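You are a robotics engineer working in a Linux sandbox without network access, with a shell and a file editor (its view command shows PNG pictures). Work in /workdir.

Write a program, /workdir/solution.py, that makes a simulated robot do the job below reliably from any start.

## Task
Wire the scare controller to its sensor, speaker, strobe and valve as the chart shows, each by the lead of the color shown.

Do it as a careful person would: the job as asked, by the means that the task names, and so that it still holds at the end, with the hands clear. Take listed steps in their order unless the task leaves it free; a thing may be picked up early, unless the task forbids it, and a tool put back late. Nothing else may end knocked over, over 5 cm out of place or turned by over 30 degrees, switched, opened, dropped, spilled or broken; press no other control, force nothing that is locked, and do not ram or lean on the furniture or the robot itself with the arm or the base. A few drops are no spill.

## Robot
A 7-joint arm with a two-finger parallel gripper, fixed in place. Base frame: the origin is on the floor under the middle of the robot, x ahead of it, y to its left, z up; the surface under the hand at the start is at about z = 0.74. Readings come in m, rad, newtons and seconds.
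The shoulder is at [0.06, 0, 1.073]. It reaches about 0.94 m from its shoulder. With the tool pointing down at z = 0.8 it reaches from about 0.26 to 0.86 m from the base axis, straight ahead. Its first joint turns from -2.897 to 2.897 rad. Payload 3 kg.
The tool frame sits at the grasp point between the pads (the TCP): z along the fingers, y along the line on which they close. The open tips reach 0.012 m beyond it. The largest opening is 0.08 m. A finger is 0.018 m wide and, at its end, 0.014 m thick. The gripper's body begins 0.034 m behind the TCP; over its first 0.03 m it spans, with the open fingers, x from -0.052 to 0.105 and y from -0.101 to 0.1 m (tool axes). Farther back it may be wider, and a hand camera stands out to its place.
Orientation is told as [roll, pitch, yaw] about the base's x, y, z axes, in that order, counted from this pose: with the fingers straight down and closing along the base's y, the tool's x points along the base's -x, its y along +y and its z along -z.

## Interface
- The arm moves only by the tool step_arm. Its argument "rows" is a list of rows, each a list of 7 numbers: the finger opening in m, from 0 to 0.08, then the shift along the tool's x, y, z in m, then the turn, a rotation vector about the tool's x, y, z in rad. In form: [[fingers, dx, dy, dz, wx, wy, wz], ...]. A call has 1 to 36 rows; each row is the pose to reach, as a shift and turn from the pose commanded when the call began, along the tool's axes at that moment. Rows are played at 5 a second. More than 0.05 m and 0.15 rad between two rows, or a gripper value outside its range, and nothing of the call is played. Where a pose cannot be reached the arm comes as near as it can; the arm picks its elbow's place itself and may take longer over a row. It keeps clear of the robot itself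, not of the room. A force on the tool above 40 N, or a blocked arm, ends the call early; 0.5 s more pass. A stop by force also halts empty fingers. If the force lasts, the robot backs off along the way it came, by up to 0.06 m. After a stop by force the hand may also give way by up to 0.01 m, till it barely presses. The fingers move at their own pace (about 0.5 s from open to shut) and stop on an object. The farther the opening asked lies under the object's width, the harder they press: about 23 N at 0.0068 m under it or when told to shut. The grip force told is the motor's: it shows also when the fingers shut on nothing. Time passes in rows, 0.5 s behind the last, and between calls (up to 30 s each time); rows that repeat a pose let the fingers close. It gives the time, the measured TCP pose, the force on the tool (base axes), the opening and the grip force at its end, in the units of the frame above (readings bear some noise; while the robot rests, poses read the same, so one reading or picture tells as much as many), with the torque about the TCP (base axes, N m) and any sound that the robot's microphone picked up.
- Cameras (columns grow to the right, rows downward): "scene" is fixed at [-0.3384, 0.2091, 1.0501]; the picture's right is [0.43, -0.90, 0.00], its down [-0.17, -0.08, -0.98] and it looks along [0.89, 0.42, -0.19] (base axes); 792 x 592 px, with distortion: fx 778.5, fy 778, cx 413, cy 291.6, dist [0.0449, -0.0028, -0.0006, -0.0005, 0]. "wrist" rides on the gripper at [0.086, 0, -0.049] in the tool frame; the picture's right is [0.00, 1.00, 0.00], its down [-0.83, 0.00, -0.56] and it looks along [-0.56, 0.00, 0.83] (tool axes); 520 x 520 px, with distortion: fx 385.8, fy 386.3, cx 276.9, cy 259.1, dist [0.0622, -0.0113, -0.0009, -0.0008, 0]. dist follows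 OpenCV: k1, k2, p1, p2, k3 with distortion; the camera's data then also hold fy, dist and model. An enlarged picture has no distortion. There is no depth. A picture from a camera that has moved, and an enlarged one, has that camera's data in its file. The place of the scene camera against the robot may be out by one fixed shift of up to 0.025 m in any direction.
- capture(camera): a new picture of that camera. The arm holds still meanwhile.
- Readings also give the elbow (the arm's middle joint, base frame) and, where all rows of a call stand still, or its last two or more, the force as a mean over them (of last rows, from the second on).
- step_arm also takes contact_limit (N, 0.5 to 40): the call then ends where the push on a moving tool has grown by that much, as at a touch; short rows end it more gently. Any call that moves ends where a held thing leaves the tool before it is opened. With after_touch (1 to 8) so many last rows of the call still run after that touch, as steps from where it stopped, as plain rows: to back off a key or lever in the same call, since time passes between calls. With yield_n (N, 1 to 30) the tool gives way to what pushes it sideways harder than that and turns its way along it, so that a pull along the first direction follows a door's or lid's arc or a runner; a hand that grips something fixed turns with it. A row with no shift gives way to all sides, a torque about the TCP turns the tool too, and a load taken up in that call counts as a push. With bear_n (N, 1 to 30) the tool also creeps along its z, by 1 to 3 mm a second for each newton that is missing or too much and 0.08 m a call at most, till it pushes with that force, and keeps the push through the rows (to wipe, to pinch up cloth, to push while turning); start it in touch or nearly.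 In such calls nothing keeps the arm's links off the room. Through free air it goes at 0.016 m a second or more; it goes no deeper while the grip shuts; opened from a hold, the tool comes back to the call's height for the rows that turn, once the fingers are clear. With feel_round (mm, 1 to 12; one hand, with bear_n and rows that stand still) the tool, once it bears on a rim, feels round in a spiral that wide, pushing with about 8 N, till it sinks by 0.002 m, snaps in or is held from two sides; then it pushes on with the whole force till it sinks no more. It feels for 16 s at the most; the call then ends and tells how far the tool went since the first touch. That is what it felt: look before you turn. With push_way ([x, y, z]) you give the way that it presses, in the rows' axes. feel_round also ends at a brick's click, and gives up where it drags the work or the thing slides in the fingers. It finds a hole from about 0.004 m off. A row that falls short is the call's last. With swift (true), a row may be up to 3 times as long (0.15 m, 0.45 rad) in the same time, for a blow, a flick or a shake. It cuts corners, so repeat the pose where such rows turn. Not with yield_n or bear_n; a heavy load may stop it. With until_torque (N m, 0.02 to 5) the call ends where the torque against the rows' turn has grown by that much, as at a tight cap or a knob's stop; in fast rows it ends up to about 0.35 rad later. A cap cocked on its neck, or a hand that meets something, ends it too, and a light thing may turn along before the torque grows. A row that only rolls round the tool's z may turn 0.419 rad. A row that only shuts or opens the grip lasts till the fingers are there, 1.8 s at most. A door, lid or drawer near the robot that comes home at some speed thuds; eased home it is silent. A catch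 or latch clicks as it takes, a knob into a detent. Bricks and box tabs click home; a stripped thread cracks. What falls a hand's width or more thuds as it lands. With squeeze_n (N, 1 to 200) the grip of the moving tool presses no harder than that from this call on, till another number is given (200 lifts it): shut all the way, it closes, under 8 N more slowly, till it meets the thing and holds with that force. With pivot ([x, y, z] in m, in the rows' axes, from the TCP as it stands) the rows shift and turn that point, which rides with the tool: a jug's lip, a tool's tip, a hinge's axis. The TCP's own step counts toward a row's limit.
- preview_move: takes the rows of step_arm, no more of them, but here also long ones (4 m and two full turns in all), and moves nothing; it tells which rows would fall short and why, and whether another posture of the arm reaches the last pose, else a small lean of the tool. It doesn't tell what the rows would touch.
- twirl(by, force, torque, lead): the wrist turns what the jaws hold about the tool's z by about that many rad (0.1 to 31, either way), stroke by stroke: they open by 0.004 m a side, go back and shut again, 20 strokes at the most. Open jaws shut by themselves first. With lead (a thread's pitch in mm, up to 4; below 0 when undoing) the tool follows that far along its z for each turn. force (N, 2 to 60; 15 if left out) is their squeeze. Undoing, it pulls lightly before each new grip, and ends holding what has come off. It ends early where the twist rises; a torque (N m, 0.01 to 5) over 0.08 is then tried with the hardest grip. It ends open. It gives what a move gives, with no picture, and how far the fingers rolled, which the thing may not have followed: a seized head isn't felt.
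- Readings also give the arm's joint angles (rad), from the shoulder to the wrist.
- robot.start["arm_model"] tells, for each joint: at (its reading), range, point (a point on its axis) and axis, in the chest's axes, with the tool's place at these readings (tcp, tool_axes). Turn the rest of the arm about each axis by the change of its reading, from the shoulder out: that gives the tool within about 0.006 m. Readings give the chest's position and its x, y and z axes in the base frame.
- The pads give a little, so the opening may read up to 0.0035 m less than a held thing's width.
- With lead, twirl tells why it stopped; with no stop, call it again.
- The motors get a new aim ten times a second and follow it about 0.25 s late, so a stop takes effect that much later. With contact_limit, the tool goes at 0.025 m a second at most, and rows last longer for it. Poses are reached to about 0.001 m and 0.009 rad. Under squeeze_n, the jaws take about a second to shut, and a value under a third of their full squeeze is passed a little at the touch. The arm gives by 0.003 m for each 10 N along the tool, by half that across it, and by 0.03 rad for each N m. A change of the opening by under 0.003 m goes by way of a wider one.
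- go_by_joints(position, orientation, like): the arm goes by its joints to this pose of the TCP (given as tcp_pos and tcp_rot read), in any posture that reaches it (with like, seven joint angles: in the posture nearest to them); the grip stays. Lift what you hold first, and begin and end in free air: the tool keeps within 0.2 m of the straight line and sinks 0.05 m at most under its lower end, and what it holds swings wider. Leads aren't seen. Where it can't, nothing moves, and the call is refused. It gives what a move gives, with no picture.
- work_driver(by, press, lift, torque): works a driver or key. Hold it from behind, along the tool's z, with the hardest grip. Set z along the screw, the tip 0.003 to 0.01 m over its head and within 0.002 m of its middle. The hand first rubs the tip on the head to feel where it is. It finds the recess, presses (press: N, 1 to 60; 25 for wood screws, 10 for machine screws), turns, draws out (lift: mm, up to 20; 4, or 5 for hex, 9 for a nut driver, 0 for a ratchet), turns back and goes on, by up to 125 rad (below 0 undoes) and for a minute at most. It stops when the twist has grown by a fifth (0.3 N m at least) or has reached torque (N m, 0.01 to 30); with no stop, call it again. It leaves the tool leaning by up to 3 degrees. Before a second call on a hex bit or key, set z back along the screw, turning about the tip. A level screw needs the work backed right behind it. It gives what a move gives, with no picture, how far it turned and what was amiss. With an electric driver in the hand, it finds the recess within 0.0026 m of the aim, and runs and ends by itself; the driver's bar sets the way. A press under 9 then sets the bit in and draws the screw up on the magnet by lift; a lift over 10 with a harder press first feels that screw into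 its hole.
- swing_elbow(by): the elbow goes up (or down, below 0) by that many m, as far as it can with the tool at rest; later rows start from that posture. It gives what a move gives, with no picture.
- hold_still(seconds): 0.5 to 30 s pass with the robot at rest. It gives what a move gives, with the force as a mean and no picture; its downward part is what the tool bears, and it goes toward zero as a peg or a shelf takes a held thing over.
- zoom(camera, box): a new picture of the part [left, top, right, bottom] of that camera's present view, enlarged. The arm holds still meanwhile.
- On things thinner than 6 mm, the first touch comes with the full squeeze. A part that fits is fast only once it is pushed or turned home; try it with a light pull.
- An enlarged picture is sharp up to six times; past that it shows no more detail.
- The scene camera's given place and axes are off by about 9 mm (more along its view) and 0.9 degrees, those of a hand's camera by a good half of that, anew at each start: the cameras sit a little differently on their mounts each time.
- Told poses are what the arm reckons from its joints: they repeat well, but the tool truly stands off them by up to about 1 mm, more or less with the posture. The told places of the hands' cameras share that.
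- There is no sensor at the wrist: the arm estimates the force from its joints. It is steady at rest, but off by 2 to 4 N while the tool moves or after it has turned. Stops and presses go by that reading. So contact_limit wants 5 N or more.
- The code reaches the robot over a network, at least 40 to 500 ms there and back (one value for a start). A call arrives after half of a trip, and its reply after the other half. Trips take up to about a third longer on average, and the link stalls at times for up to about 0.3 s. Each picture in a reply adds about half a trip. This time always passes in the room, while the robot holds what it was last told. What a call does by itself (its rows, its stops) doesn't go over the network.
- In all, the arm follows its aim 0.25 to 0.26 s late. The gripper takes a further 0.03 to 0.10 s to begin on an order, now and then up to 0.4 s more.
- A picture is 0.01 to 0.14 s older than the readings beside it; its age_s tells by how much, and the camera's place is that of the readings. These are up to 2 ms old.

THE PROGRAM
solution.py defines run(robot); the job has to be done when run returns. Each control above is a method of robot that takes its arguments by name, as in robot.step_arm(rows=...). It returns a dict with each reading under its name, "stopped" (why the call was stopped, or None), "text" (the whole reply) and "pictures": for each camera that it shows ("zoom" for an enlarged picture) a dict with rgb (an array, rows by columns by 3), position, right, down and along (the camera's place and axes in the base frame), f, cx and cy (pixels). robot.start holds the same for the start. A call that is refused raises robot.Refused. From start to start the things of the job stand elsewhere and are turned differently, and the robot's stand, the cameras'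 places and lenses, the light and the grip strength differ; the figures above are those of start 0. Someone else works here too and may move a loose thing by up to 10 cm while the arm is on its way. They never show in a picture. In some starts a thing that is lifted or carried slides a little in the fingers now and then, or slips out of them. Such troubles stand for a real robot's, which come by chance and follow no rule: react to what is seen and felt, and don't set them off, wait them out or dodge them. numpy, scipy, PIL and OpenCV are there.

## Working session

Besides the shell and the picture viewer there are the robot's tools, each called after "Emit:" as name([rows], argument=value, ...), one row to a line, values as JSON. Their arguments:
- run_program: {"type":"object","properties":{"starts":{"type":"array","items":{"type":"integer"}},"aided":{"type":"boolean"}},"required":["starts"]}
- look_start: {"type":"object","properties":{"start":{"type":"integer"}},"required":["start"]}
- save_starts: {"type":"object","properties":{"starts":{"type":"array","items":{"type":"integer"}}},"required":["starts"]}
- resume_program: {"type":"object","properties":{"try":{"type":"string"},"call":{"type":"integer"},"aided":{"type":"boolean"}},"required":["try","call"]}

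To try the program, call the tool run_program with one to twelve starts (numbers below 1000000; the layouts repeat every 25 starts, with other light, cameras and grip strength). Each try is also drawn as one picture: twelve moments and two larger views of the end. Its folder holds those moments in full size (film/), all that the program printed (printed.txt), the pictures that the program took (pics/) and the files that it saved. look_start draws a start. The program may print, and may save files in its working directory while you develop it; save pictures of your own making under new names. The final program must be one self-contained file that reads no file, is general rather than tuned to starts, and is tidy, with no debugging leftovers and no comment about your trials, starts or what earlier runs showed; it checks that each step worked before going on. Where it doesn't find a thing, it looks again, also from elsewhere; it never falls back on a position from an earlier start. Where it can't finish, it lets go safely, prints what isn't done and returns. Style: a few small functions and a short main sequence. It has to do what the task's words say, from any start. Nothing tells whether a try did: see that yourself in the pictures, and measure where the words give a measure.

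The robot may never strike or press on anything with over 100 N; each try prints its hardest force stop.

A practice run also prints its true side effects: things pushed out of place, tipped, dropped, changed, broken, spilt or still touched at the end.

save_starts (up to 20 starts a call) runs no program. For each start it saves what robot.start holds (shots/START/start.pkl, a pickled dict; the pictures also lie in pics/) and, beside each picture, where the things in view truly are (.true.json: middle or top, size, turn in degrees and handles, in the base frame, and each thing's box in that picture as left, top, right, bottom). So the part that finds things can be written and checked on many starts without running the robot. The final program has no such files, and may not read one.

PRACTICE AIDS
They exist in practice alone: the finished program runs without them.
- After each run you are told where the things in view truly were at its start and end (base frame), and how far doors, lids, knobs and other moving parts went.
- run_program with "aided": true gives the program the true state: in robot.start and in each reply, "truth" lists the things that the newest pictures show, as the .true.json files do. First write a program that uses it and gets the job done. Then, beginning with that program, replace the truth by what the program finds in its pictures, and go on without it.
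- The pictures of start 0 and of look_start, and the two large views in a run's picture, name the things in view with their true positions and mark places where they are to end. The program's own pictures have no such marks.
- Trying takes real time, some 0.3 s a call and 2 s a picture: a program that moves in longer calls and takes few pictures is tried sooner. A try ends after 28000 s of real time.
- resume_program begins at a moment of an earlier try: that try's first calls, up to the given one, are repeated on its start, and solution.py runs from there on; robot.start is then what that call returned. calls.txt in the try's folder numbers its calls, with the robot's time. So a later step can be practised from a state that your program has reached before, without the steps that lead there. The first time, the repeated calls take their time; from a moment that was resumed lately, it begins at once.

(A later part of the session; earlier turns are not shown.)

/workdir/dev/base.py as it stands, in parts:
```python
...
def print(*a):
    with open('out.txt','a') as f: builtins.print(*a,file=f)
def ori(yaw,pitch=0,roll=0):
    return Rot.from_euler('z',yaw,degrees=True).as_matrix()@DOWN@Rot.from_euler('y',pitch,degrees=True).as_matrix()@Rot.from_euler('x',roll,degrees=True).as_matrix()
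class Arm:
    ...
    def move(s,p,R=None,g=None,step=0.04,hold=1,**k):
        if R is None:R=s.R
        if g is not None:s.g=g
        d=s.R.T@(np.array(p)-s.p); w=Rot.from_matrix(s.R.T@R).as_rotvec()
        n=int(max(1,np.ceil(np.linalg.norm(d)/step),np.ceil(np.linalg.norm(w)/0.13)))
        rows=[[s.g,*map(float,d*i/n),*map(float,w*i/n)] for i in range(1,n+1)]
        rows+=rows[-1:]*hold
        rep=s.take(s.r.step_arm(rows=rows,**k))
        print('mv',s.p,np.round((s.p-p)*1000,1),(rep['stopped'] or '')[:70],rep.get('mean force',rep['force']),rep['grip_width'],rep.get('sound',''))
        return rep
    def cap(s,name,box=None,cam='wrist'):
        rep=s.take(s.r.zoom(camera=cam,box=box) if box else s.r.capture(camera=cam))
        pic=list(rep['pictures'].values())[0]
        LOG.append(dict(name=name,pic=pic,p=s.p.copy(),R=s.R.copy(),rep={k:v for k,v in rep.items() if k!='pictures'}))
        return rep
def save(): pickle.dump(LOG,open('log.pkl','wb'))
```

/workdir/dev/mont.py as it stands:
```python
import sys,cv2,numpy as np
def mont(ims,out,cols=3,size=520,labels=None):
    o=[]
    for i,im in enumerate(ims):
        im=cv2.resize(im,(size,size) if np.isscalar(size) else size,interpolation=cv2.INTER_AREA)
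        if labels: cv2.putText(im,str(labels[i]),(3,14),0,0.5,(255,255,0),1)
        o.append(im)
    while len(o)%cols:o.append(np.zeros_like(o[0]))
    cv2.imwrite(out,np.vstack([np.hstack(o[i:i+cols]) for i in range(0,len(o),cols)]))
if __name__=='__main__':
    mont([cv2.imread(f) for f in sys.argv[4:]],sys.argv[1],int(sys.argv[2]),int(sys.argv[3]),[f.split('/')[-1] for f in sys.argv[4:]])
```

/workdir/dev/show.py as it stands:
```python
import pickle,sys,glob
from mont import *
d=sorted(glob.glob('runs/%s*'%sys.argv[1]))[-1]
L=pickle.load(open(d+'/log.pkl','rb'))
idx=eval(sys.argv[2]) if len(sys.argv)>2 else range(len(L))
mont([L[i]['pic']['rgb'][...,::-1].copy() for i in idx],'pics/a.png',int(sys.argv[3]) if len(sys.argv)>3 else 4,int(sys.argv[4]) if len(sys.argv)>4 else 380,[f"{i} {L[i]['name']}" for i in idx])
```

View /workdir/pics/a.png

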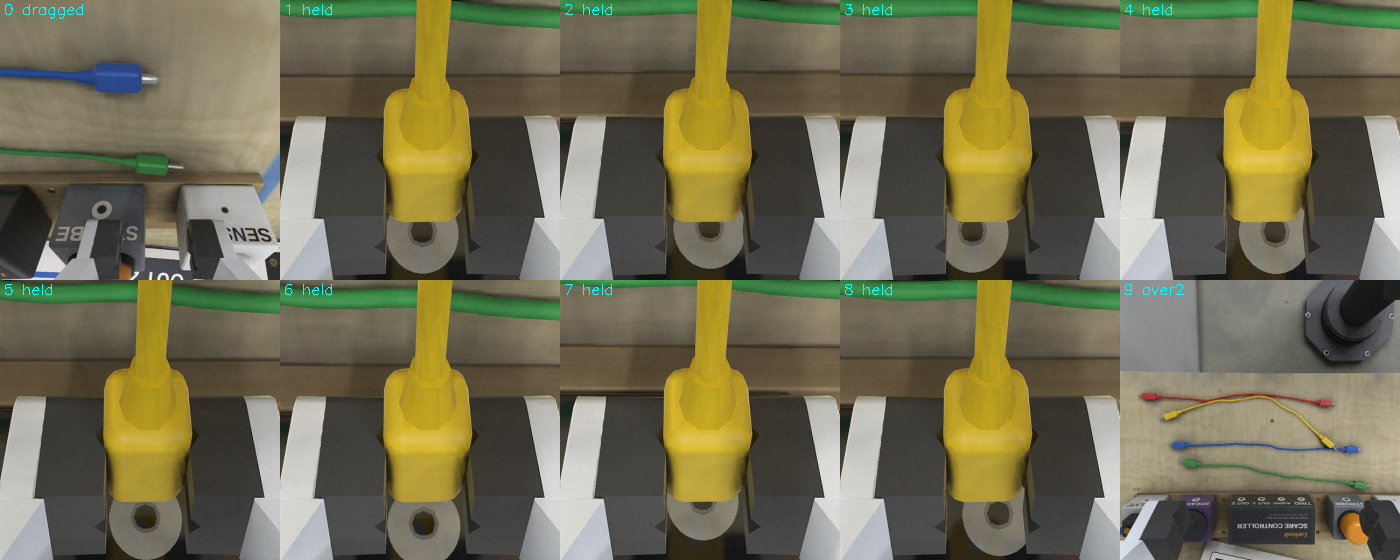

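```bash
cd /workdir; sed -i "s/(rep\['stopped'\] or '')\[:70\]/(rep['stopped'] or '')[:18]/; s/rep.get('sound','')/rep.get('heard','')/" dev/base.py
cat dev/base.py > solution.py; cat >> solution.py <<'E'
def tr(r,n): print([(t['centre'],t['tilt']) for t in r['truth'] if t['name']==n+' plug'])
def run(robot):
    a=Arm(robot)
    P=-15
    print('friction')
    a.move([0.246,0.553,0.82],ori(90,P),g=0)
    a.move([0.246,0.553,0.775],ori(90,P),step=0.01)
    a.move([0.246,0.553,0.755],ori(90,P),step=0.002,contact_limit=6)
    a.move(a.p+[0,0,-0.002],hold=2)
    a.move(a.p+[0,-0.03,0],step=0.004)
    a.move(a.p+[0,0,0.06],ori(90,P),g=0.03); tr(a.cap('dragged'),'blue')
    print('pinch')
    a.move([0.224,0.60,0.82],ori(90,P),g=0.06)
    a.move([0.224,0.622,0.775],ori(90,P),step=0.01)
    a.move([0.224,0.622,0.75],ori(90,P),step=0.002,contact_limit=6); a.cap('down')
    a.move(a.p,g=0,hold=3,squeeze_n=10); a.cap('pinch'); a.cap('sc',[180,350,340,510],cam='scene')
    a.move(a.p+[0,-0.01,0.01],step=0.005)
    a.move(a.p+[0,-0.02,0.02],step=0.005); tr(a.cap('lift'),'green'); a.cap('sc',[200,330,360,490],cam='scene')
    a.move(a.p+[0,-0.02,-0.028],step=0.005)
    a.move(a.p,g=0.06,hold=2)
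    a.move(a.p+[0,0,0.06],ori(90,P)); tr(a.cap('dragged'),'green')
    print('probe shape, yellow')
    for dx in (-0.033,0.027,0.034,0.041,0.05):
        a.move([0.216+dx,0.473,0.775],ori(90,0),g=0)
        a.move([0.216+dx,0.473,0.75],ori(90,0),step=0.001,contact_limit=5)
        a.move(a.p+[0,0,0.02])
    print('hull')
    for P in (0,-15):
      for z in (0.755,0.765):
        a.move([0.416,0.57,0.78],ori(90,P))
        a.move([0.416,0.57,z+0.003],ori(90,P))
        a.move([0.416,0.63,z+0.003],ori(90,P),step=0.002,contact_limit=7)
        a.move([0.416,0.59,0.78],ori(90,P))
    for P in (-15,-20):
      for x in (0.2665,0.226,0.19):
        a.move([x,0.59,0.768],ori(90,P))
        a.move([x,0.63,0.768],ori(90,P),step=0.002,contact_limit=7)
        a.move([x,0.59,0.77],ori(90,P))
    save()
E
```

```text
(no output)
```

Emit:
run_program(starts=[0], aided=true)

```text
start 0: the program ran to its end; ended at 140 s after 71 calls; force stops 0; side effects: none; picture: runs/008_start0/film.png
truly, at the start (base frame, m): yellow lead middle [0.399, 0.471, 0.743]; yellow plug middle [0.216, 0.473, 0.746], turned -24.0 degrees; yellow plug middle [0.582, 0.469, 0.746], turned 6.0 degrees; green lead middle [0.406, 0.6, 0.743]; green plug middle [0.224, 0.625, 0.746], turned 1.0 degrees; green plug middle [0.587, 0.575, 0.746], turned 10.0 degrees; red lead middle [0.483, 0.442, 0.743]; red plug middle [0.302, 0.448, 0.746], turned -5.0 degrees; red plug middle [0.663, 0.436, 0.746], turned -21.0 degrees; blue lead middle [0.426, 0.541, 0.743]; blue plug middle [0.246, 0.545, 0.746], turned 16.0 degrees; blue plug middle [0.607, 0.537, 0.746], turned 2.0 degrees
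truly, at the end (base frame, m): yellow lead middle [0.397, 0.471, 0.743]; yellow plug middle [0.214, 0.474, 0.746], turned 167.0 degrees; yellow plug middle [0.58, 0.469, 0.746], turned 102.0 degrees; green lead middle [0.397, 0.601, 0.743]; green plug middle [0.216, 0.631, 0.746], turned 177.0 degrees; green plug middle [0.579, 0.576, 0.746], turned 26.0 degrees; red lead middle [0.483, 0.442, 0.743]; red plug middle [0.302, 0.448, 0.746], turned -5.0 degrees; red plug middle [0.663, 0.436, 0.746], turned -21.0 degrees; blue lead middle [0.426, 0.537, 0.743]; blue plug middle [0.246, 0.532, 0.746], turned 20.0 degrees; blue plug middle [0.607, 0.537, 0.746], turned -1.0 degrees; scrap tray middle [0.045, 0.57, 0.752], turned 0.0 degrees; wiring chart middle [0.369, 0.885, 0.873], turned -13.0 degrees; spotlight leaflet middle [-0.09, 0.884, 0.873], turned 0.0 degrees
```

```bash
cd /workdir; python3 dev/show.py 008 'range(7)' 4 330; sed -n 1,21p runs/008*/out.txt; sed -n '22,$p' runs/008*/out.txt | grep -e stopped -e hull
```

```text
friction
mv [0.2457 0.553  0.8201] [-0.3  0.   0.1]  [-1.4, -1.9, -1.9] 0.0 
mv [0.2464 0.5526 0.7747] [ 0.4 -0.4 -0.3]  [-1.6, -1.8, -1.3] 0.0 
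mv [0.2463 0.5538 0.7667] [ 0.3  0.8 11.7] stopped in row 7:  [0.3, -0.9, -0.1] 0.0 
mv [0.2463 0.5539 0.7667] [0.  0.1 2. ]  [0.08, -2.01, 4.02] 0.0 
mv [0.2457 0.5235 0.7653] [-0.6 -0.4 -1.4]  [0.9, 0.7, 0.0] 0.0 
mv [0.2461 0.5236 0.8245] [ 0.4  0.1 -0.8]  [0.4, 0.4, -0.4] 0.03 
[([0.246, 0.532, 0.746], 90), ([0.607, 0.537, 0.746], 90)]
pinch
mv [0.2233 0.5993 0.8199] [-0.7 -0.7 -0.1]  [1.4, 0.8, -1.2] 0.06 
mv [0.2241 0.6225 0.775 ] [0.1 0.5 0. ]  [1.2, -0.3, -0.5] 0.06 
mv [0.2244 0.6223 0.7568] [0.4 0.3 6.8] stopped in row 12: [-1.6, 0.2, 2.1] 0.0599 
mv [0.2246 0.622  0.7568] [ 0.2 -0.3  0. ]  [-0.78, 0.7, 2.38] 0.0369 
mv [0.2241 0.6155 0.7632] [-0.5  3.5 -3.6] stopped in row 4:  [-1.5, 1.0, 2.2] 0.023 
mv [0.2246 0.5957 0.7813] [ 0.5  0.2 -1.9]  [-0.3, 0.9, -0.8] 0.0 
[([0.217, 0.631, 0.746], 90), ([0.579, 0.576, 0.746], 90)]
mv [0.2244 0.5759 0.7538] [-0.2  0.2  0.5]  [-0.4, 0.9, 0.4] 0.0 
mv [0.2247 0.576  0.7539] [0.3 0.1 0.1]  [-0.33, 0.58, 1.7] 0.0599 
mv [0.2246 0.5754 0.813 ] [-0.1 -0.6 -0.9]  [0.0, 0.9, 0.4] 0.06 
[([0.217, 0.631, 0.746], 90), ([0.579, 0.576, 0.746], 90)]
probe shape, yellow
mv [0.1829 0.4735 0.7561] [-0.1  0.5  6.1] stopped in row 24: [-1.1, 0.1, 2.4] 0.0002 
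mv [0.2433 0.4727 0.7649] [ 0.3 -0.3 14.9] stopped in row 13: [-0.8, -1.3, 2.1] 0.0002 
mv [0.2501 0.4732 0.7615] [ 0.1  0.2 11.5] stopped in row 17: [1.1, -0.1, 2.1] 0.0002 
mv [0.2569 0.4735 0.7561] [-0.1  0.5  6.1] stopped in row 23: [0.7, -0.6, 2.5] 0.0002 
mv [0.2666 0.4734 0.7561] [0.6 0.4 6.1] stopped in row 23: [1.2, -0.5, 2.1] 0.0002 
hull
mv [0.4162 0.5881 0.7582] [  0.2 -41.9   0.2] stopped in row 11: [0.3, -0.9, 0.7] 0.0002 
mv [0.4159 0.6238 0.7683] [-0.1 -6.2  0.3] stopped in row 29: [-0.9, 0.1, -0.6] 0.0002 
mv [0.4155 0.6279 0.7589] [-0.5 -2.1  0.9] stopped in row 32: [-0.3, -0.4, 1.1] 0.0002 
mv [0.2668 0.6139 0.7677] [  0.3 -16.1  -0.3] stopped in row 15: [-0.5, -0.9, 0.5] 0.0002 
mv [0.2266 0.6282 0.768 ] [ 0.6 -1.8  0. ] stopped in row 21: [1.3, -2.2, -0.4] 0.0002 
mv [0.1895 0.6281 0.7676] [-0.5 -1.9 -0.4] stopped in row 22: [-0.2, -2.3, 1.4] 0.0002 
mv [0.2663 0.6191 0.7687] [ -0.2 -10.9   0.7] stopped in row 18: [-0.5, -1.0, -0.3] 0.0002 
mv [0.2255 0.6274 0.768 ] [-0.5 -2.6  0. ] stopped in row 22: [-0.3, -0.9, -0.5] 0.0002 
mv [0.1899 0.6273 0.769 ] [-0.1 -2.7  1. ] stopped in row 22: [0.7, -3.3, 0.3] 0.0002 
```

View /workdir/pics/a.png

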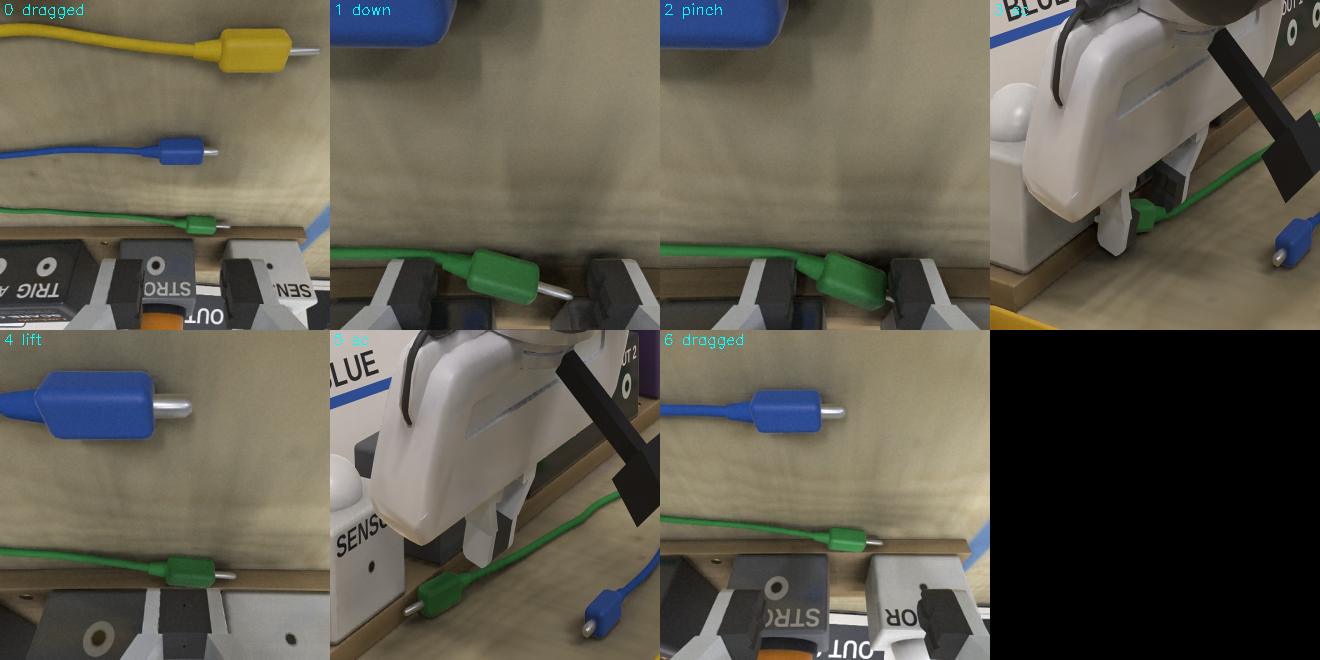

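```bash
cd /workdir
cat > dev/rig0.py <<'E'
import pickle,numpy as np,cv2,json
def rays(p,uv):
    K=np.array([[p['f'],0,p['cx']],[0,p.get('fy',p['f']),p['cy']],[0,0,1]])
    n=cv2.undistortPoints(np.array(uv,float).reshape(-1,1,2),K,np.array(p.get('dist',np.zeros(5)),float))[:,0]
    return np.c_[n,np.ones(len(n))]@np.array([p['right'],p['down'],p['along']])
def blobs(p,m,z):
    m=cv2.morphologyEx(m.astype(np.uint8),cv2.MORPH_OPEN,np.ones((3,3),np.uint8))
    m=cv2.morphologyEx(m,cv2.MORPH_CLOSE,np.ones((7,7),np.uint8))
    n,_,st,c=cv2.connectedComponentsWithStats(m)
    out=[]
    for i in range(1,n):
        d=rays(p,c[i])[0]; t=(z-p['position'][2])/d[2]
        a=st[i,4]*(t/p['f'])**2
        if t>0 and a>1e-4: out.append((np.round((p['position']+t*d)[:2],3),round(a*1e4,1)))
    return out
for s in range(40):
    p=pickle.load(open(f'shots/{s}/start.pkl','rb'))['pictures']['scene']
    im=cv2.GaussianBlur(p['rgb'].astype(np.float32),(0,0),1)
    h=cv2.cvtColor(im/255,cv2.COLOR_RGB2HSV)
    H,S,V=h[...,0],h[...,1],h[...,2]
    print(s,*[f'P{a}{b}' for a,b in blobs(p,(H>250)&(H<320)&(S>.25)&(V>.1),0.785)],*[f'O{a}{b}' for a,b in blobs(p,(H>18)&(H<37)&(S>.7)&(V>.3),0.82)])
E
python3 dev/rig0.py
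```

```text
0 P[0.619 0.725]16.0 O[0.299 0.722]14.6
1 P[0.492 0.615]3.0 P[0.441 0.636]9.6 O[0.154 0.632]18.2
2 P[0.574 0.707]10.9 O[0.267 0.713]16.1
3 P[0.536 0.625]24.5 O[0.243 0.631]18.3
4 P[0.409 0.735]20.7 O[0.12  0.734]17.2
5 P[0.357 0.644]27.3 O[0.075 0.661]15.0
6 P[0.441 0.705]30.6 O[0.152 0.714]17.8
7 P[0.441 0.712]13.0 O[0.156 0.724]14.3
8 P[0.442 0.61 ]14.6 O[0.152 0.621]15.5
9 P[0.359 0.718]21.9 O[0.073 0.72 ]17.4
10 P[0.413 0.729]28.4 O[-0.43   0.748]1.6 O[0.11  0.733]16.1
11 P[0.537 0.746]1.2 P[0.494 0.71 ]13.6 O[0.205 0.71 ]17.1
12 P[0.341 0.645]29.7 P[0.368 0.611]1.0 O[0.056 0.651]18.2
13 P[0.535 0.778]14.5 O[0.221 0.778]17.5
14 P[0.418 0.611]12.0 O[0.129 0.614]14.5
15 P[0.439 0.69 ]14.0 O[0.122 0.7  ]18.3
16 P[0.433 0.643]11.1 O[0.168 0.641]11.0
17 P[-0.594  0.575]2.6 P[0.408 0.678]18.4 O[-0.475  0.585]27.2 O[-0.429  0.69 ]5.3 O[0.105 0.673]16.3
18 P[0.457 0.741]31.1 P[0.52  0.777]1.5 O[0.167 0.741]17.6
19 P[0.453 0.703]14.0 P[0.488 0.742]2.5 O[0.155 0.704]16.0
20 P[0.372 0.681]23.0 O[0.093 0.68 ]16.5
21 P[0.414 0.649]33.3 O[0.126 0.668]15.8
22 P[0.382 0.716]24.0 O[0.087 0.716]17.7
23 P[0.561 0.655]22.6 O[0.241 0.649]17.7
24 P[0.39  0.661]24.1 O[0.105 0.662]18.4
25 P[-0.392  0.614]1.0 P[0.592 0.683]32.9 O[-0.244  0.715]7.0 O[-0.273  0.597]3.8 O[0.289 0.705]15.2
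26 P[0.498 0.649]17.8 O[0.194 0.644]16.8
27 P[0.509 0.682]24.2 O[0.224 0.685]17.2
28 P[0.482 0.629]26.4 P[0.515 0.596]1.2 O[0.199 0.633]17.5
29 P[0.416 0.752]25.1 O[0.122 0.752]17.9
30 P[0.372 0.696]15.7 O[0.079 0.703]15.9
31 P[0.441 0.658]31.6 O[0.162 0.675]16.8
32 P[0.42 0.71]17.3 O[0.121 0.712]15.6
33 P[0.42  0.636]31.3 O[0.122 0.651]18.1
34 P[0.37  0.754]18.6 O[0.066 0.747]16.4
35 P[0.378 0.722]24.0 O[0.099 0.724]17.0
36 P[0.563 0.772]21.3 O[0.251 0.767]16.4
37 P[0.375 0.613]21.4 O[0.073 0.643]1.4
38 P[0.539 0.767]37.1 O[0.222 0.776]15.7
39 P[0.443 0.644]21.5 O[0.141 0.649]14.8
```

```bash
cd /workdir; cat > dev/core0.py <<'E'
import cv2
import numpy as np
from scipy.spatial.transform import Rotation as Rot
DOWN=np.diag([-1.,1,-1])
def ori(yaw,lean=0,roll=0):
    return Rot.from_euler('z',yaw,degrees=True).as_matrix()@DOWN@Rot.from_euler('x',roll,degrees=True).as_matrix()@Rot.from_euler('y',-lean,degrees=True).as_matrix()
class Arm:
    def __init__(s,robot):
        s.r=robot; s.take(robot.start); s.g=0.08
    def take(s,rep):
        s.rep=rep; s.p=np.array(rep['tcp_pos']); s.R=Rot.from_euler('xyz',rep['tcp_rot']).as_matrix()@DOWN
        return rep
    def move(s,p,R=None,g=None,step=0.04,hold=1,**k):
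        if R is None:R=s.R
        if g is not None:s.g=g
        d=s.R.T@(np.array(p)-s.p); w=Rot.from_matrix(s.R.T@R).as_rotvec()
        n=int(max(1,np.ceil(np.linalg.norm(d)/step),np.ceil(np.linalg.norm(w)/0.13)))
        rows=[[s.g,*map(float,d*i/n),*map(float,w*i/n)] for i in range(1,n+1)]
        rows+=rows[-1:]*hold
        rep=s.take(s.r.step_arm(rows=rows,**k))
        print('mv',s.p,np.round((s.p-p)*1000,1),(rep['stopped'] or '')[:38],rep.get('mean force',rep['force']),rep['grip_width'],rep.get('heard',''))
        return rep
    def aim(s,target,dist,yaw,lean):
        R=ori(yaw,lean)
        s.move(np.array(target)-R@(np.array([.086,0,-.049])+dist*np.array([-.5625,0,.8268])),R)
def rays(p,uv):
    K=np.array([[p['f'],0,p['cx']],[0,p.get('fy',p['f']),p['cy']],[0,0,1]])
    n=cv2.undistortPoints(np.array(uv,float).reshape(-1,1,2),K,np.array(p.get('dist',np.zeros(5)),float))[:,0]
    return np.c_[n,np.ones(len(n))]@np.array([p['right'],p['down'],p['along']])
def blobs(p,m,z):
    m=cv2.morphologyEx(m.astype(np.uint8),cv2.MORPH_OPEN,np.ones((3,3),np.uint8))
    m=cv2.morphologyEx(m,cv2.MORPH_CLOSE,np.ones((21,21),np.uint8))
    n,_,st,c=cv2.connectedComponentsWithStats(m)
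    out=[]
    for i in range(1,n):
        d=rays(p,c[i])[0]; t=(z-p['position'][2])/d[2]
        a=st[i,4]*(t/p['f'])**2
        if t>0 and a>5e-4: out.append((p['position']+t*d))
    return out
def spot(p):
    h=cv2.cvtColor(cv2.GaussianBlur(p['rgb'].astype(np.float32),(0,0),1)/255,cv2.COLOR_RGB2HSV)
    H,S,V=h[...,0],h[...,1],h[...,2]
    for a in blobs(p,(H>250)&(H<320)&(S>.25)&(V>.1),0.785):
        for b in blobs(p,(H>18)&(H<37)&(S>.7)&(V>.3),0.82):
            if abs(np.linalg.norm((a-b)[:2])-.3)<.045: return (a+b)/2
E
cat > dev/wrap.py <<'E'


import builtins as _b, pickle as _pk, zlib as _z, traceback as _tb
def print(*a):
    with open('out.txt','a') as f: _b.print(f'[{len(_LOG)-1}]',*a,file=f)
_LOG=[]
class _Rec:
    def __init__(s,r):
        s._r=r; s.start=r.start; s.Refused=r.Refused; _LOG.append(('start',{},r.start))
    def __getattr__(s,n):
        def f(**k):
            rep=getattr(s._r,n)(**k); _LOG.append((n,k,rep)); return rep
        return f
_run=run
def run(robot):
    try: _run(_Rec(robot))
    except Exception:
        print(_tb.format_exc()); raise
    finally:
        for n,k,rep in _LOG:
            for p in rep.get('pictures',{}).values():
                if p['rgb'].ndim==3: p['rgb']=cv2.imencode('.png',p['rgb'])[1].ravel()
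        _pk.dump(_LOG,open('log.pkl','wb'))
E
cat > dev/exp.py <<'E'
def run(robot):
    a=Arm(robot)
    c=spot(robot.start['pictures']['scene']); print(c)
    a.aim([c[0],c[1]-0.06,.776],0.48,90,0)
    c=spot(robot.capture(camera='wrist')['pictures']['wrist']); print(c)
    x,y=c[0],c[1]-0.02
    a.aim([x,y,.776],0.42,90,18); robot.capture(camera='wrist')
    a.aim([x,y+.22,.87],0.55,90,25); robot.capture(camera='wrist')
    a.aim([x-.1,y,.776],0.26,55,5); robot.capture(camera='wrist')
    a.aim([x-.13,y,.776],0.22,90,18); robot.capture(camera='wrist')
    a.aim([x+.13,y,.776],0.22,90,18); robot.capture(camera='wrist')
    a.aim([x+.1,y,.776],0.26,125,5); robot.capture(camera='wrist')
    a.aim([x,y-.09,.776],0.22,90,-22); robot.capture(camera='wrist')
    a.aim([x-.02,y-.14,.746],0.58,90,-34); robot.capture(camera='wrist')
    robot.zoom(camera='wrist',box=[0,120,280,400]); robot.zoom(camera='wrist',box=[240,120,520,400])
E
cat dev/core0.py dev/exp.py dev/wrap.py > solution.py
```

```text
(no output)
```

Emit:
run_program(starts=[1,2,3,4,5,6,7,8,9,10,11,12], aided=true)

```text
start 1: the program ran to its end; ended at 28 s after 20 calls; force stops 0; side effects: none; picture: runs/009_start1/film.png
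truly, at the start (base frame, m): yellow lead middle [0.185, 0.417, 0.743]; yellow plug middle [0.002, 0.403, 0.746], turned -18.0 degrees; yellow plug middle [0.367, 0.432, 0.746], turned 12.0 degrees; green lead middle [0.447, 0.573, 0.743]; green plug middle [0.264, 0.574, 0.746], turned 8.0 degrees; green plug middle [0.63, 0.572, 0.746], turned 18.0 degrees; red lead middle [0.416, 0.419, 0.743]; red plug middle [0.239, 0.383, 0.746], turned 8.0 degrees; red plug middle [0.594, 0.455, 0.746], turned -8.0 degrees; blue lead middle [0.282, 0.497, 0.743]; blue plug middle [0.103, 0.524, 0.746], turned 8.0 degrees; blue plug middle [0.461, 0.469, 0.746], turned -5.0 degrees; scrap tray middle [-0.055, 0.52, 0.752], turned 0.0 degrees
truly, at the end (base frame, m): yellow lead middle [0.185, 0.417, 0.743]; yellow plug middle [0.002, 0.403, 0.746], turned -18.0 degrees; yellow plug middle [0.367, 0.432, 0.746], turned 12.0 degrees; green lead middle [0.447, 0.573, 0.743]; green plug middle [0.264, 0.574, 0.746], turned 8.0 degrees; green plug middle [0.63, 0.572, 0.746], turned 18.0 degrees; red lead middle [0.416, 0.419, 0.743]; red plug middle [0.239, 0.383, 0.746], turned 8.0 degrees; red plug middle [0.594, 0.455, 0.746], turned -8.0 degrees; blue lead middle [0.282, 0.497, 0.743]; blue plug middle [0.103, 0.524, 0.746], turned 8.0 degrees; blue plug middle [0.461, 0.469, 0.746], turned -5.0 degrees

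start 2: the program ran to its end; ended at 26 s after 20 calls; force stops 0; side effects: none; picture: runs/009_start2/film.png
truly, at the start (base frame, m): yellow lead middle [0.273, 0.468, 0.743]; yellow plug middle [0.091, 0.45, 0.746], turned -31.0 degrees; yellow plug middle [0.455, 0.463, 0.746], turned 34.0 degrees; green lead middle [0.367, 0.537, 0.744]; green plug middle [0.19, 0.577, 0.746], turned -69.0 degrees; green plug middle [0.53, 0.459, 0.747], turned -34.0 degrees; red lead middle [0.45, 0.507, 0.743]; red plug middle [0.271, 0.492, 0.746], turned 33.0 degrees; red plug middle [0.63, 0.513, 0.746], turned -1.0 degrees; blue lead middle [0.28, 0.606, 0.743]; blue plug middle [0.1, 0.586, 0.746], turned 23.0 degrees; blue plug middle [0.459, 0.626, 0.746], turned 10.0 degrees; scrap tray middle [-0.005, 0.57, 0.752], turned 0.0 degrees
truly, at the end (base frame, m): yellow lead middle [0.273, 0.468, 0.743]; yellow plug middle [0.091, 0.45, 0.746], turned -31.0 degrees; yellow plug middle [0.455, 0.463, 0.746], turned 34.0 degrees; green lead middle [0.367, 0.537, 0.744]; green plug middle [0.19, 0.577, 0.746], turned -69.0 degrees; green plug middle [0.53, 0.459, 0.747], turned -34.0 degrees; red lead middle [0.45, 0.507, 0.743]; red plug middle [0.271, 0.492, 0.746], turned 33.0 degrees; red plug middle [0.63, 0.513, 0.746], turned -1.0 degrees; blue lead middle [0.28, 0.606, 0.743]; blue plug middle [0.1, 0.586, 0.746], turned 23.0 degrees; blue plug middle [0.459, 0.626, 0.746], turned 10.0 degrees

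start 3: the program ran to its end; ended at 20 s after 20 calls; force stops 0; side effects: none; picture: runs/009_start3/film.png
truly, at the start (base frame, m): yellow lead middle [0.414, 0.456, 0.743]; yellow plug middle [0.232, 0.432, 0.746], turned -15.0 degrees; yellow plug middle [0.595, 0.48, 0.746], turned 15.0 degrees; green lead middle [0.439, 0.568, 0.743]; green plug middle [0.257, 0.565, 0.747], turned 6.0 degrees; green plug middle [0.621, 0.565, 0.746], turned 13.0 degrees; red lead middle [0.38, 0.392, 0.743]; red plug middle [0.201, 0.374, 0.746], turned 3.0 degrees; red plug middle [0.56, 0.41, 0.746], turned -14.0 degrees; blue lead middle [0.312, 0.571, 0.744]; blue plug middle [0.132, 0.568, 0.746], turned 98.0 degrees; blue plug middle [0.492, 0.58, 0.747], turned 7.0 degrees
truly, at the end (base frame, m): yellow lead middle [0.414, 0.456, 0.743]; yellow plug middle [0.232, 0.432, 0.746], turned -15.0 degrees; yellow plug middle [0.595, 0.48, 0.746], turned 15.0 degrees; green lead middle [0.439, 0.568, 0.743]; green plug middle [0.257, 0.565, 0.747], turned 6.0 degrees; green plug middle [0.621, 0.565, 0.746], turned 13.0 degrees; red lead middle [0.38, 0.392, 0.743]; red plug middle [0.201, 0.374, 0.746], turned 3.0 degrees; red plug middle [0.56, 0.41, 0.746], turned -14.0 degrees; blue lead middle [0.312, 0.571, 0.744]; blue plug middle [0.132, 0.568, 0.746], turned 98.0 degrees; blue plug middle [0.492, 0.58, 0.747], turned 7.0 degrees

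start 4: the program ran to its end; ended at 24 s after 20 calls; force stops 0; side effects: none; picture: runs/009_start4/film.png
truly, at the start (base frame, m): yellow lead middle [0.286, 0.536, 0.743]; yellow plug middle [0.104, 0.543, 0.746], turned -161.0 degrees; yellow plug middle [0.469, 0.533, 0.746], turned 0.0 degrees; green lead middle [0.297, 0.665, 0.743]; green plug middle [0.115, 0.655, 0.746], turned 12.0 degrees; green plug middle [0.48, 0.676, 0.746], turned 21.0 degrees; red lead middle [0.408, 0.523, 0.744]; red plug middle [0.229, 0.549, 0.747], turned -9.0 degrees; red plug middle [0.588, 0.504, 0.746], turned -43.0 degrees; blue lead middle [0.212, 0.598, 0.743]; blue plug middle [0.032, 0.608, 0.746], turned 14.0 degrees; blue plug middle [0.393, 0.588, 0.746], turned 0.0 degrees; scrap tray middle [-0.105, 0.62, 0.752], turned 0.0 degrees
truly, at the end (base frame, m): yellow lead middle [0.286, 0.536, 0.743]; yellow plug middle [0.104, 0.543, 0.746], turned -161.0 degrees; yellow plug middle [0.469, 0.533, 0.746], turned 0.0 degrees; green lead middle [0.297, 0.665, 0.743]; green plug middle [0.115, 0.655, 0.746], turned 12.0 degrees; green plug middle [0.48, 0.676, 0.746], turned 21.0 degrees; red lead middle [0.408, 0.523, 0.744]; red plug middle [0.229, 0.549, 0.747], turned -9.0 degrees; red plug middle [0.588, 0.504, 0.746], turned -43.0 degrees; blue lead middle [0.212, 0.598, 0.743]; blue plug middle [0.032, 0.608, 0.746], turned 14.0 degrees; blue plug middle [0.393, 0.588, 0.746], turned 0.0 degrees

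start 5: the program ran to its end; ended at 20 s after 20 calls; force stops 0; side effects: none; picture: runs/009_start5/film.png
truly, at the start (base frame, m): yellow lead middle [0.264, 0.474, 0.743]; yellow plug middle [0.081, 0.48, 0.746], turned -25.0 degrees; yellow plug middle [0.447, 0.468, 0.746], turned 5.0 degrees; green lead middle [0.3, 0.623, 0.743]; green plug middle [0.117, 0.624, 0.746], turned 8.0 degrees; green plug middle [0.483, 0.622, 0.746], turned 18.0 degrees; red lead middle [0.197, 0.521, 0.743]; red plug middle [0.02, 0.56, 0.746], turned 55.0 degrees; red plug middle [0.374, 0.487, 0.746], turned -106.0 degrees; blue lead middle [0.31, 0.53, 0.743]; blue plug middle [0.13, 0.543, 0.746], turned 12.0 degrees; blue plug middle [0.49, 0.517, 0.746], turned 1.0 degrees; scrap tray middle [-0.155, 0.57, 0.752], turned 0.0 degrees
truly, at the end (base frame, m): yellow lead middle [0.264, 0.474, 0.743]; yellow plug middle [0.081, 0.48, 0.746], turned -25.0 degrees; yellow plug middle [0.447, 0.468, 0.746], turned 5.0 degrees; green lead middle [0.3, 0.623, 0.743]; green plug middle [0.117, 0.624, 0.746], turned 8.0 degrees; green plug middle [0.483, 0.622, 0.746], turned 18.0 degrees; red lead middle [0.197, 0.521, 0.743]; red plug middle [0.02, 0.56, 0.746], turned 55.0 degrees; red plug middle [0.374, 0.487, 0.746], turned -106.0 degrees; blue lead middle [0.31, 0.53, 0.743]; blue plug middle [0.13, 0.543, 0.746], turned 12.0 degrees; blue plug middle [0.49, 0.517, 0.746], turned 1.0 degrees

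start 6: the program ran to its end; ended at 25 s after 20 calls; force stops 0; side effects: none; picture: runs/009_start6/film.png
truly, at the start (base frame, m): yellow lead middle [0.226, 0.599, 0.743]; yellow plug middle [0.044, 0.6, 0.746], turned -10.0 degrees; yellow plug middle [0.408, 0.617, 0.746], turned 40.0 degrees; green lead middle [0.409, 0.558, 0.743]; green plug middle [0.229, 0.529, 0.749], turned 97.0 degrees; green plug middle [0.591, 0.565, 0.746], turned -72.0 degrees; red lead middle [0.409, 0.438, 0.743]; red plug middle [0.23, 0.412, 0.746], turned 5.0 degrees; red plug middle [0.588, 0.463, 0.746], turned -11.0 degrees; blue lead middle [0.279, 0.529, 0.743]; blue plug middle [0.099, 0.544, 0.746], turned 13.0 degrees; blue plug middle [0.459, 0.515, 0.746], turned -8.0 degrees
truly, at the end (base frame, m): yellow lead middle [0.226, 0.599, 0.743]; yellow plug middle [0.044, 0.6, 0.746], turned -10.0 degrees; yellow plug middle [0.408, 0.617, 0.746], turned 40.0 degrees; green lead middle [0.409, 0.558, 0.743]; green plug middle [0.229, 0.529, 0.749], turned 97.0 degrees; green plug middle [0.591, 0.565, 0.746], turned -72.0 degrees; red lead middle [0.409, 0.438, 0.743]; red plug middle [0.23, 0.412, 0.746], turned 5.0 degrees; red plug middle [0.588, 0.463, 0.746], turned -11.0 degrees; blue lead middle [0.279, 0.529, 0.743]; blue plug middle [0.099, 0.544, 0.746], turned 13.0 degrees; blue plug middle [0.459, 0.515, 0.746], turned -8.0 degrees

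start 7: the program ran to its end; ended at 23 s after 20 calls; force stops 0; side effects: none; picture: runs/009_start7/film.png
truly, at the start (base frame, m): yellow lead middle [0.323, 0.545, 0.743]; yellow plug middle [0.141, 0.552, 0.746], turned -35.0 degrees; yellow plug middle [0.507, 0.541, 0.746], turned -15.0 degrees; green lead middle [0.316, 0.601, 0.744]; green plug middle [0.134, 0.593, 0.746], turned 7.0 degrees; green plug middle [0.494, 0.575, 0.746], turned 29.0 degrees; red lead middle [0.206, 0.489, 0.743]; red plug middle [0.025, 0.487, 0.746], turned -2.0 degrees; red plug middle [0.386, 0.492, 0.746], turned -19.0 degrees; blue lead middle [0.238, 0.606, 0.743]; blue plug middle [0.066, 0.635, 0.746], turned -21.0 degrees; blue plug middle [0.407, 0.554, 0.746], turned 37.0 degrees
truly, at the end (base frame, m): yellow lead middle [0.323, 0.545, 0.743]; yellow plug middle [0.141, 0.552, 0.746], turned -35.0 degrees; yellow plug middle [0.507, 0.541, 0.746], turned -15.0 degrees; green lead middle [0.316, 0.601, 0.744]; green plug middle [0.134, 0.593, 0.746], turned 7.0 degrees; green plug middle [0.494, 0.575, 0.746], turned 29.0 degrees; red lead middle [0.206, 0.489, 0.743]; red plug middle [0.025, 0.487, 0.746], turned -2.0 degrees; red plug middle [0.386, 0.492, 0.746], turned -19.0 degrees; blue lead middle [0.238, 0.606, 0.743]; blue plug middle [0.066, 0.635, 0.746], turned -21.0 degrees; blue plug middle [0.407, 0.554, 0.746], turned 37.0 degrees

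start 8: the program ran to its end; ended at 20 s after 20 calls; force stops 0; side effects: none; picture: runs/009_start8/film.png
truly, at the start (base frame, m): yellow lead middle [0.211, 0.413, 0.743]; yellow plug middle [0.029, 0.398, 0.746], turned -9.0 degrees; yellow plug middle [0.393, 0.425, 0.746], turned 6.0 degrees; green lead middle [0.282, 0.534, 0.743]; green plug middle [0.099, 0.547, 0.746], turned 5.0 degrees; green plug middle [0.464, 0.521, 0.746], turned 14.0 degrees; red lead middle [0.395, 0.388, 0.743]; red plug middle [0.215, 0.375, 0.746], turned -37.0 degrees; red plug middle [0.576, 0.38, 0.746], turned -73.0 degrees; blue lead middle [0.367, 0.455, 0.743]; blue plug middle [0.186, 0.446, 0.746], turned 20.0 degrees; blue plug middle [0.547, 0.464, 0.746], turned 6.0 degrees; scrap tray middle [-0.105, 0.52, 0.752], turned 0.0 degrees
truly, at the end (base frame, m): yellow lead middle [0.211, 0.413, 0.743]; yellow plug middle [0.029, 0.398, 0.746], turned -9.0 degrees; yellow plug middle [0.393, 0.425, 0.746], turned 6.0 degrees; green lead middle [0.282, 0.534, 0.743]; green plug middle [0.099, 0.547, 0.746], turned 5.0 degrees; green plug middle [0.464, 0.521, 0.746], turned 14.0 degrees; red lead middle [0.395, 0.388, 0.743]; red plug middle [0.215, 0.375, 0.746], turned -37.0 degrees; red plug middle [0.576, 0.38, 0.746], turned -73.0 degrees; blue lead middle [0.367, 0.455, 0.743]; blue plug middle [0.186, 0.446, 0.746], turned 20.0 degrees; blue plug middle [0.547, 0.464, 0.746], turned 6.0 degrees

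start 9: the program ran to its end; ended at 24 s after 20 calls; force stops 0; side effects: none; picture: runs/009_start9/film.png
truly, at the start (base frame, m): yellow lead middle [0.262, 0.535, 0.743]; yellow plug middle [0.083, 0.517, 0.746], turned 5.0 degrees; yellow plug middle [0.44, 0.555, 0.746], turned 17.0 degrees; green lead middle [0.181, 0.635, 0.743]; green plug middle [-0.002, 0.629, 0.746], turned 11.0 degrees; green plug middle [0.364, 0.642, 0.746], turned 20.0 degrees; red lead middle [0.149, 0.528, 0.744]; red plug middle [-0.032, 0.525, 0.746], turned 89.0 degrees; red plug middle [0.33, 0.533, 0.751], turned -87.0 degrees; blue lead middle [0.276, 0.554, 0.744]; blue plug middle [0.101, 0.593, 0.746], turned -113.0 degrees; blue plug middle [0.452, 0.514, 0.746], turned -13.0 degrees
truly, at the end (base frame, m): yellow lead middle [0.262, 0.535, 0.743]; yellow plug middle [0.083, 0.517, 0.746], turned 5.0 degrees; yellow plug middle [0.44, 0.555, 0.746], turned 17.0 degrees; green lead middle [0.181, 0.635, 0.743]; green plug middle [-0.002, 0.629, 0.746], turned 11.0 degrees; green plug middle [0.364, 0.642, 0.746], turned 20.0 degrees; red lead middle [0.149, 0.528, 0.744]; red plug middle [-0.032, 0.525, 0.746], turned 89.0 degrees; red plug middle [0.33, 0.533, 0.751], turned -87.0 degrees; blue lead middle [0.276, 0.554, 0.744]; blue plug middle [0.101, 0.593, 0.746], turned -113.0 degrees; blue plug middle [0.452, 0.514, 0.746], turned -13.0 degrees

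start 10: the program ran to its end; ended at 21 s after 20 calls; force stops 0; side effects: none; picture: runs/009_start10/film.png
truly, at the start (base frame, m): yellow lead middle [0.144, 0.515, 0.743]; yellow plug middle [-0.039, 0.524, 0.746], turned -110.0 degrees; yellow plug middle [0.326, 0.497, 0.747], turned -7.0 degrees; green lead middle [0.261, 0.622, 0.744]; green plug middle [0.081, 0.655, 0.747], turned -18.0 degrees; green plug middle [0.443, 0.608, 0.746], turned 153.0 degrees; red lead middle [0.269, 0.506, 0.743]; red plug middle [0.089, 0.498, 0.746], turned 1.0 degrees; red plug middle [0.45, 0.514, 0.746], turned -25.0 degrees; blue lead middle [0.189, 0.64, 0.743]; blue plug middle [0.013, 0.598, 0.746], turned 174.0 degrees; blue plug middle [0.365, 0.679, 0.746], turned -136.0 degrees; knurled bezel middle [-0.22, 0.545, 0.753], turned 90.0 degrees; scrap tray middle [-0.105, 0.62, 0.752], turned 0.0 degrees
truly, at the end (base frame, m): yellow lead middle [0.144, 0.515, 0.743]; yellow plug middle [-0.039, 0.524, 0.746], turned -110.0 degrees; yellow plug middle [0.326, 0.497, 0.747], turned -7.0 degrees; green lead middle [0.261, 0.622, 0.744]; green plug middle [0.081, 0.655, 0.747], turned -18.0 degrees; green plug middle [0.443, 0.608, 0.746], turned 153.0 degrees; red lead middle [0.269, 0.506, 0.743]; red plug middle [0.089, 0.498, 0.746], turned 1.0 degrees; red plug middle [0.45, 0.514, 0.746], turned -25.0 degrees; blue lead middle [0.189, 0.64, 0.743]; blue plug middle [0.013, 0.598, 0.746], turned 174.0 degrees; blue plug middle [0.365, 0.679, 0.746], turned -136.0 degrees

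start 11: the program ran to its end; ended at 24 s after 20 calls; force stops 0; side effects: none; picture: runs/009_start11/film.png
truly, at the start (base frame, m): yellow lead middle [0.418, 0.547, 0.743]; yellow plug middle [0.236, 0.524, 0.746], turned -16.0 degrees; yellow plug middle [0.599, 0.571, 0.746], turned 14.0 degrees; green lead middle [0.269, 0.628, 0.743]; green plug middle [0.09, 0.589, 0.746], turned 26.0 degrees; green plug middle [0.449, 0.661, 0.746], turned 56.0 degrees; red lead middle [0.379, 0.513, 0.743]; red plug middle [0.2, 0.489, 0.746], turned 5.0 degrees; red plug middle [0.558, 0.537, 0.746], turned -12.0 degrees; blue lead middle [0.241, 0.627, 0.744]; blue plug middle [0.071, 0.685, 0.746], turned -137.0 degrees; blue plug middle [0.413, 0.574, 0.746], turned 142.0 degrees; knurled bezel middle [-0.12, 0.545, 0.753], turned 90.0 degrees; scrap tray middle [-0.005, 0.62, 0.752], turned 0.0 degrees
truly, at the end (base frame, m): yellow lead middle [0.418, 0.547, 0.743]; yellow plug middle [0.236, 0.524, 0.746], turned -16.0 degrees; yellow plug middle [0.599, 0.571, 0.746], turned 14.0 degrees; green lead middle [0.269, 0.628, 0.743]; green plug middle [0.09, 0.589, 0.746], turned 26.0 degrees; green plug middle [0.449, 0.661, 0.746], turned 56.0 degrees; red lead middle [0.379, 0.513, 0.743]; red plug middle [0.2, 0.489, 0.746], turned 5.0 degrees; red plug middle [0.558, 0.537, 0.746], turned -12.0 degrees; blue lead middle [0.241, 0.627, 0.744]; blue plug middle [0.071, 0.685, 0.746], turned -137.0 degrees; blue plug middle [0.413, 0.574, 0.746], turned 142.0 degrees

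start 12: the program ran to its end; ended at 21 s after 20 calls; force stops 0; side effects: none; picture: runs/009_start12/film.png
truly, at the start (base frame, m): yellow lead middle [0.141, 0.42, 0.743]; yellow plug middle [-0.042, 0.408, 0.746], turned -19.0 degrees; yellow plug middle [0.323, 0.432, 0.746], turned 11.0 degrees; green lead middle [0.31, 0.5, 0.743]; green plug middle [0.127, 0.516, 0.746], turned 5.0 degrees; green plug middle [0.492, 0.485, 0.746], turned 19.0 degrees; red lead middle [0.211, 0.386, 0.743]; red plug middle [0.03, 0.394, 0.746], turned -6.0 degrees; red plug middle [0.391, 0.377, 0.746], turned -22.0 degrees; blue lead middle [0.235, 0.473, 0.743]; blue plug middle [0.054, 0.467, 0.746], turned 22.0 degrees; blue plug middle [0.415, 0.479, 0.746], turned -2.0 degrees
truly, at the end (base frame, m): yellow lead middle [0.141, 0.42, 0.743]; yellow plug middle [-0.042, 0.408, 0.746], turned -19.0 degrees; yellow plug middle [0.323, 0.432, 0.746], turned 11.0 degrees; green lead middle [0.31, 0.5, 0.743]; green plug middle [0.127, 0.516, 0.746], turned 5.0 degrees; green plug middle [0.492, 0.485, 0.746], turned 19.0 degrees; red lead middle [0.211, 0.386, 0.743]; red plug middle [0.03, 0.394, 0.746], turned -6.0 degrees; red plug middle [0.391, 0.377, 0.746], turned -22.0 degrees; blue lead middle [0.235, 0.473, 0.743]; blue plug middle [0.054, 0.467, 0.746], turned 22.0 degrees; blue plug middle [0.415, 0.479, 0.746], turned -2.0 degrees
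```

```bash
cd /workdir; ls runs; grep -h -e stopped -e Error runs/*/out.txt | tail -3; df -h . | tail -1
```

```text
002_start1
004_start0
005_start0
006_start0
007_start0
008_start0
009_start1
009_start10
009_start11
009_start12
009_start2
009_start3
009_start4
009_start5
009_start6
009_start7
009_start8
009_start9
mv [0.2663 0.6191 0.7687] [ -0.2 -10.9   0.7] stopped in row 18: [-0.5, -1.0, -0.3] 0.0002 
mv [0.2255 0.6274 0.768 ] [-0.5 -2.6  0. ] stopped in row 22: [-0.3, -0.9, -0.5] 0.0002 
mv [0.1899 0.6273 0.769 ] [-0.1 -2.7  1. ] stopped in row 22: [0.7, -3.3, 0.3] 0.0002 
/dev/vda        252G  1.8G   80G   3% /
```

```bash
cd /workdir; cat > dev/lg.py <<'E'
import pickle,glob,cv2,numpy as np,sys
sys.path.insert(0,'/workdir/dev')
from mont import mont
def load(run,start):
    d=sorted(glob.glob(f'/workdir/runs/{int(run):03d}_start{start}'))[-1]
    L=pickle.load(open(d+'/log.pkl','rb'))
    for n,k,rep in L:
        for p in rep.get('pictures',{}).values():
            if p['rgb'].ndim==1: p['rgb']=cv2.imdecode(p['rgb'],1)
    return L
def pics(L): return [(i,p) for i,(n,k,rep) in enumerate(L) if i for p in rep.get('pictures',{}).values()]
if __name__=='__main__':
    P=pics(load(sys.argv[1],sys.argv[2]))
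    lo,hi=int(sys.argv[3]),int(sys.argv[4])
    P=[q for q in P if lo<=q[0]<=hi]
    mont([p['rgb'][::-1,::-1,::-1].copy() for i,p in P],'/workdir/pics/a.png',int(sys.argv[5]) if len(sys.argv)>5 else 4,int(sys.argv[6]) if len(sys.argv)>6 else 330,[i for i,p in P])
E
python3 dev/lg.py 9 3 0 30 4 380; cat runs/009_start3/out.txt; grep -h mv runs/009*/out.txt | awk '{print}' | grep -E "\[ *-?[0-9]{2,}\.|stopped" | head
```

```text
[0] [0.39167092 0.62929446 0.8025    ]
[1] mv [0.3919 0.3853 1.1242] [0.2 0.  0.3]  [0.4, 0.0, -1.1] 0.08 
[2] [0.36216506 0.61314552 0.8025    ]
[3] mv [0.3622 0.3578 1.0127] [ 0.  -0.3 -0.5]  [-0.9, -1.2, -0.8] 0.08 
[5] mv [0.3619 0.4394 1.1434] [-0.3  0.2  0.1]  [-0.3, -0.4, -0.7] 0.08 
[7] mv [0.2201 0.5321 0.9359] [ 0.7 -0.  -0.2]  [-1.0, 0.2, -0.2] 0.08 
[9] mv [0.2319 0.5161 0.8909] [-0.3 -0.1  0.2]  [-1.0, -0.2, 0.2] 0.08 
[11] mv [0.493  0.516  0.8905] [ 0.8 -0.2 -0.2]  [-0.8, -0.4, -0.8] 0.08 
[13] mv [0.505  0.533  0.9366] [0.1 0.9 0.5]  [0.1, -0.1, -0.6] 0.08 
[15] mv [0.3616 0.518  0.914 ] [-0.6  0.1  0.6]  [0.5, -0.5, -0.9] 0.08 
[17] mv [0.3417 0.4941 1.2364] [-0.5 -0.6 -0.9]  [0.1, 0.7, -1.0] 0.08 
[17] mv [0.3542 0.6051 1.081 ] [  10.3    9.1 -156.3]  [0.3, -0.5, -0.3] 0.0799 
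```

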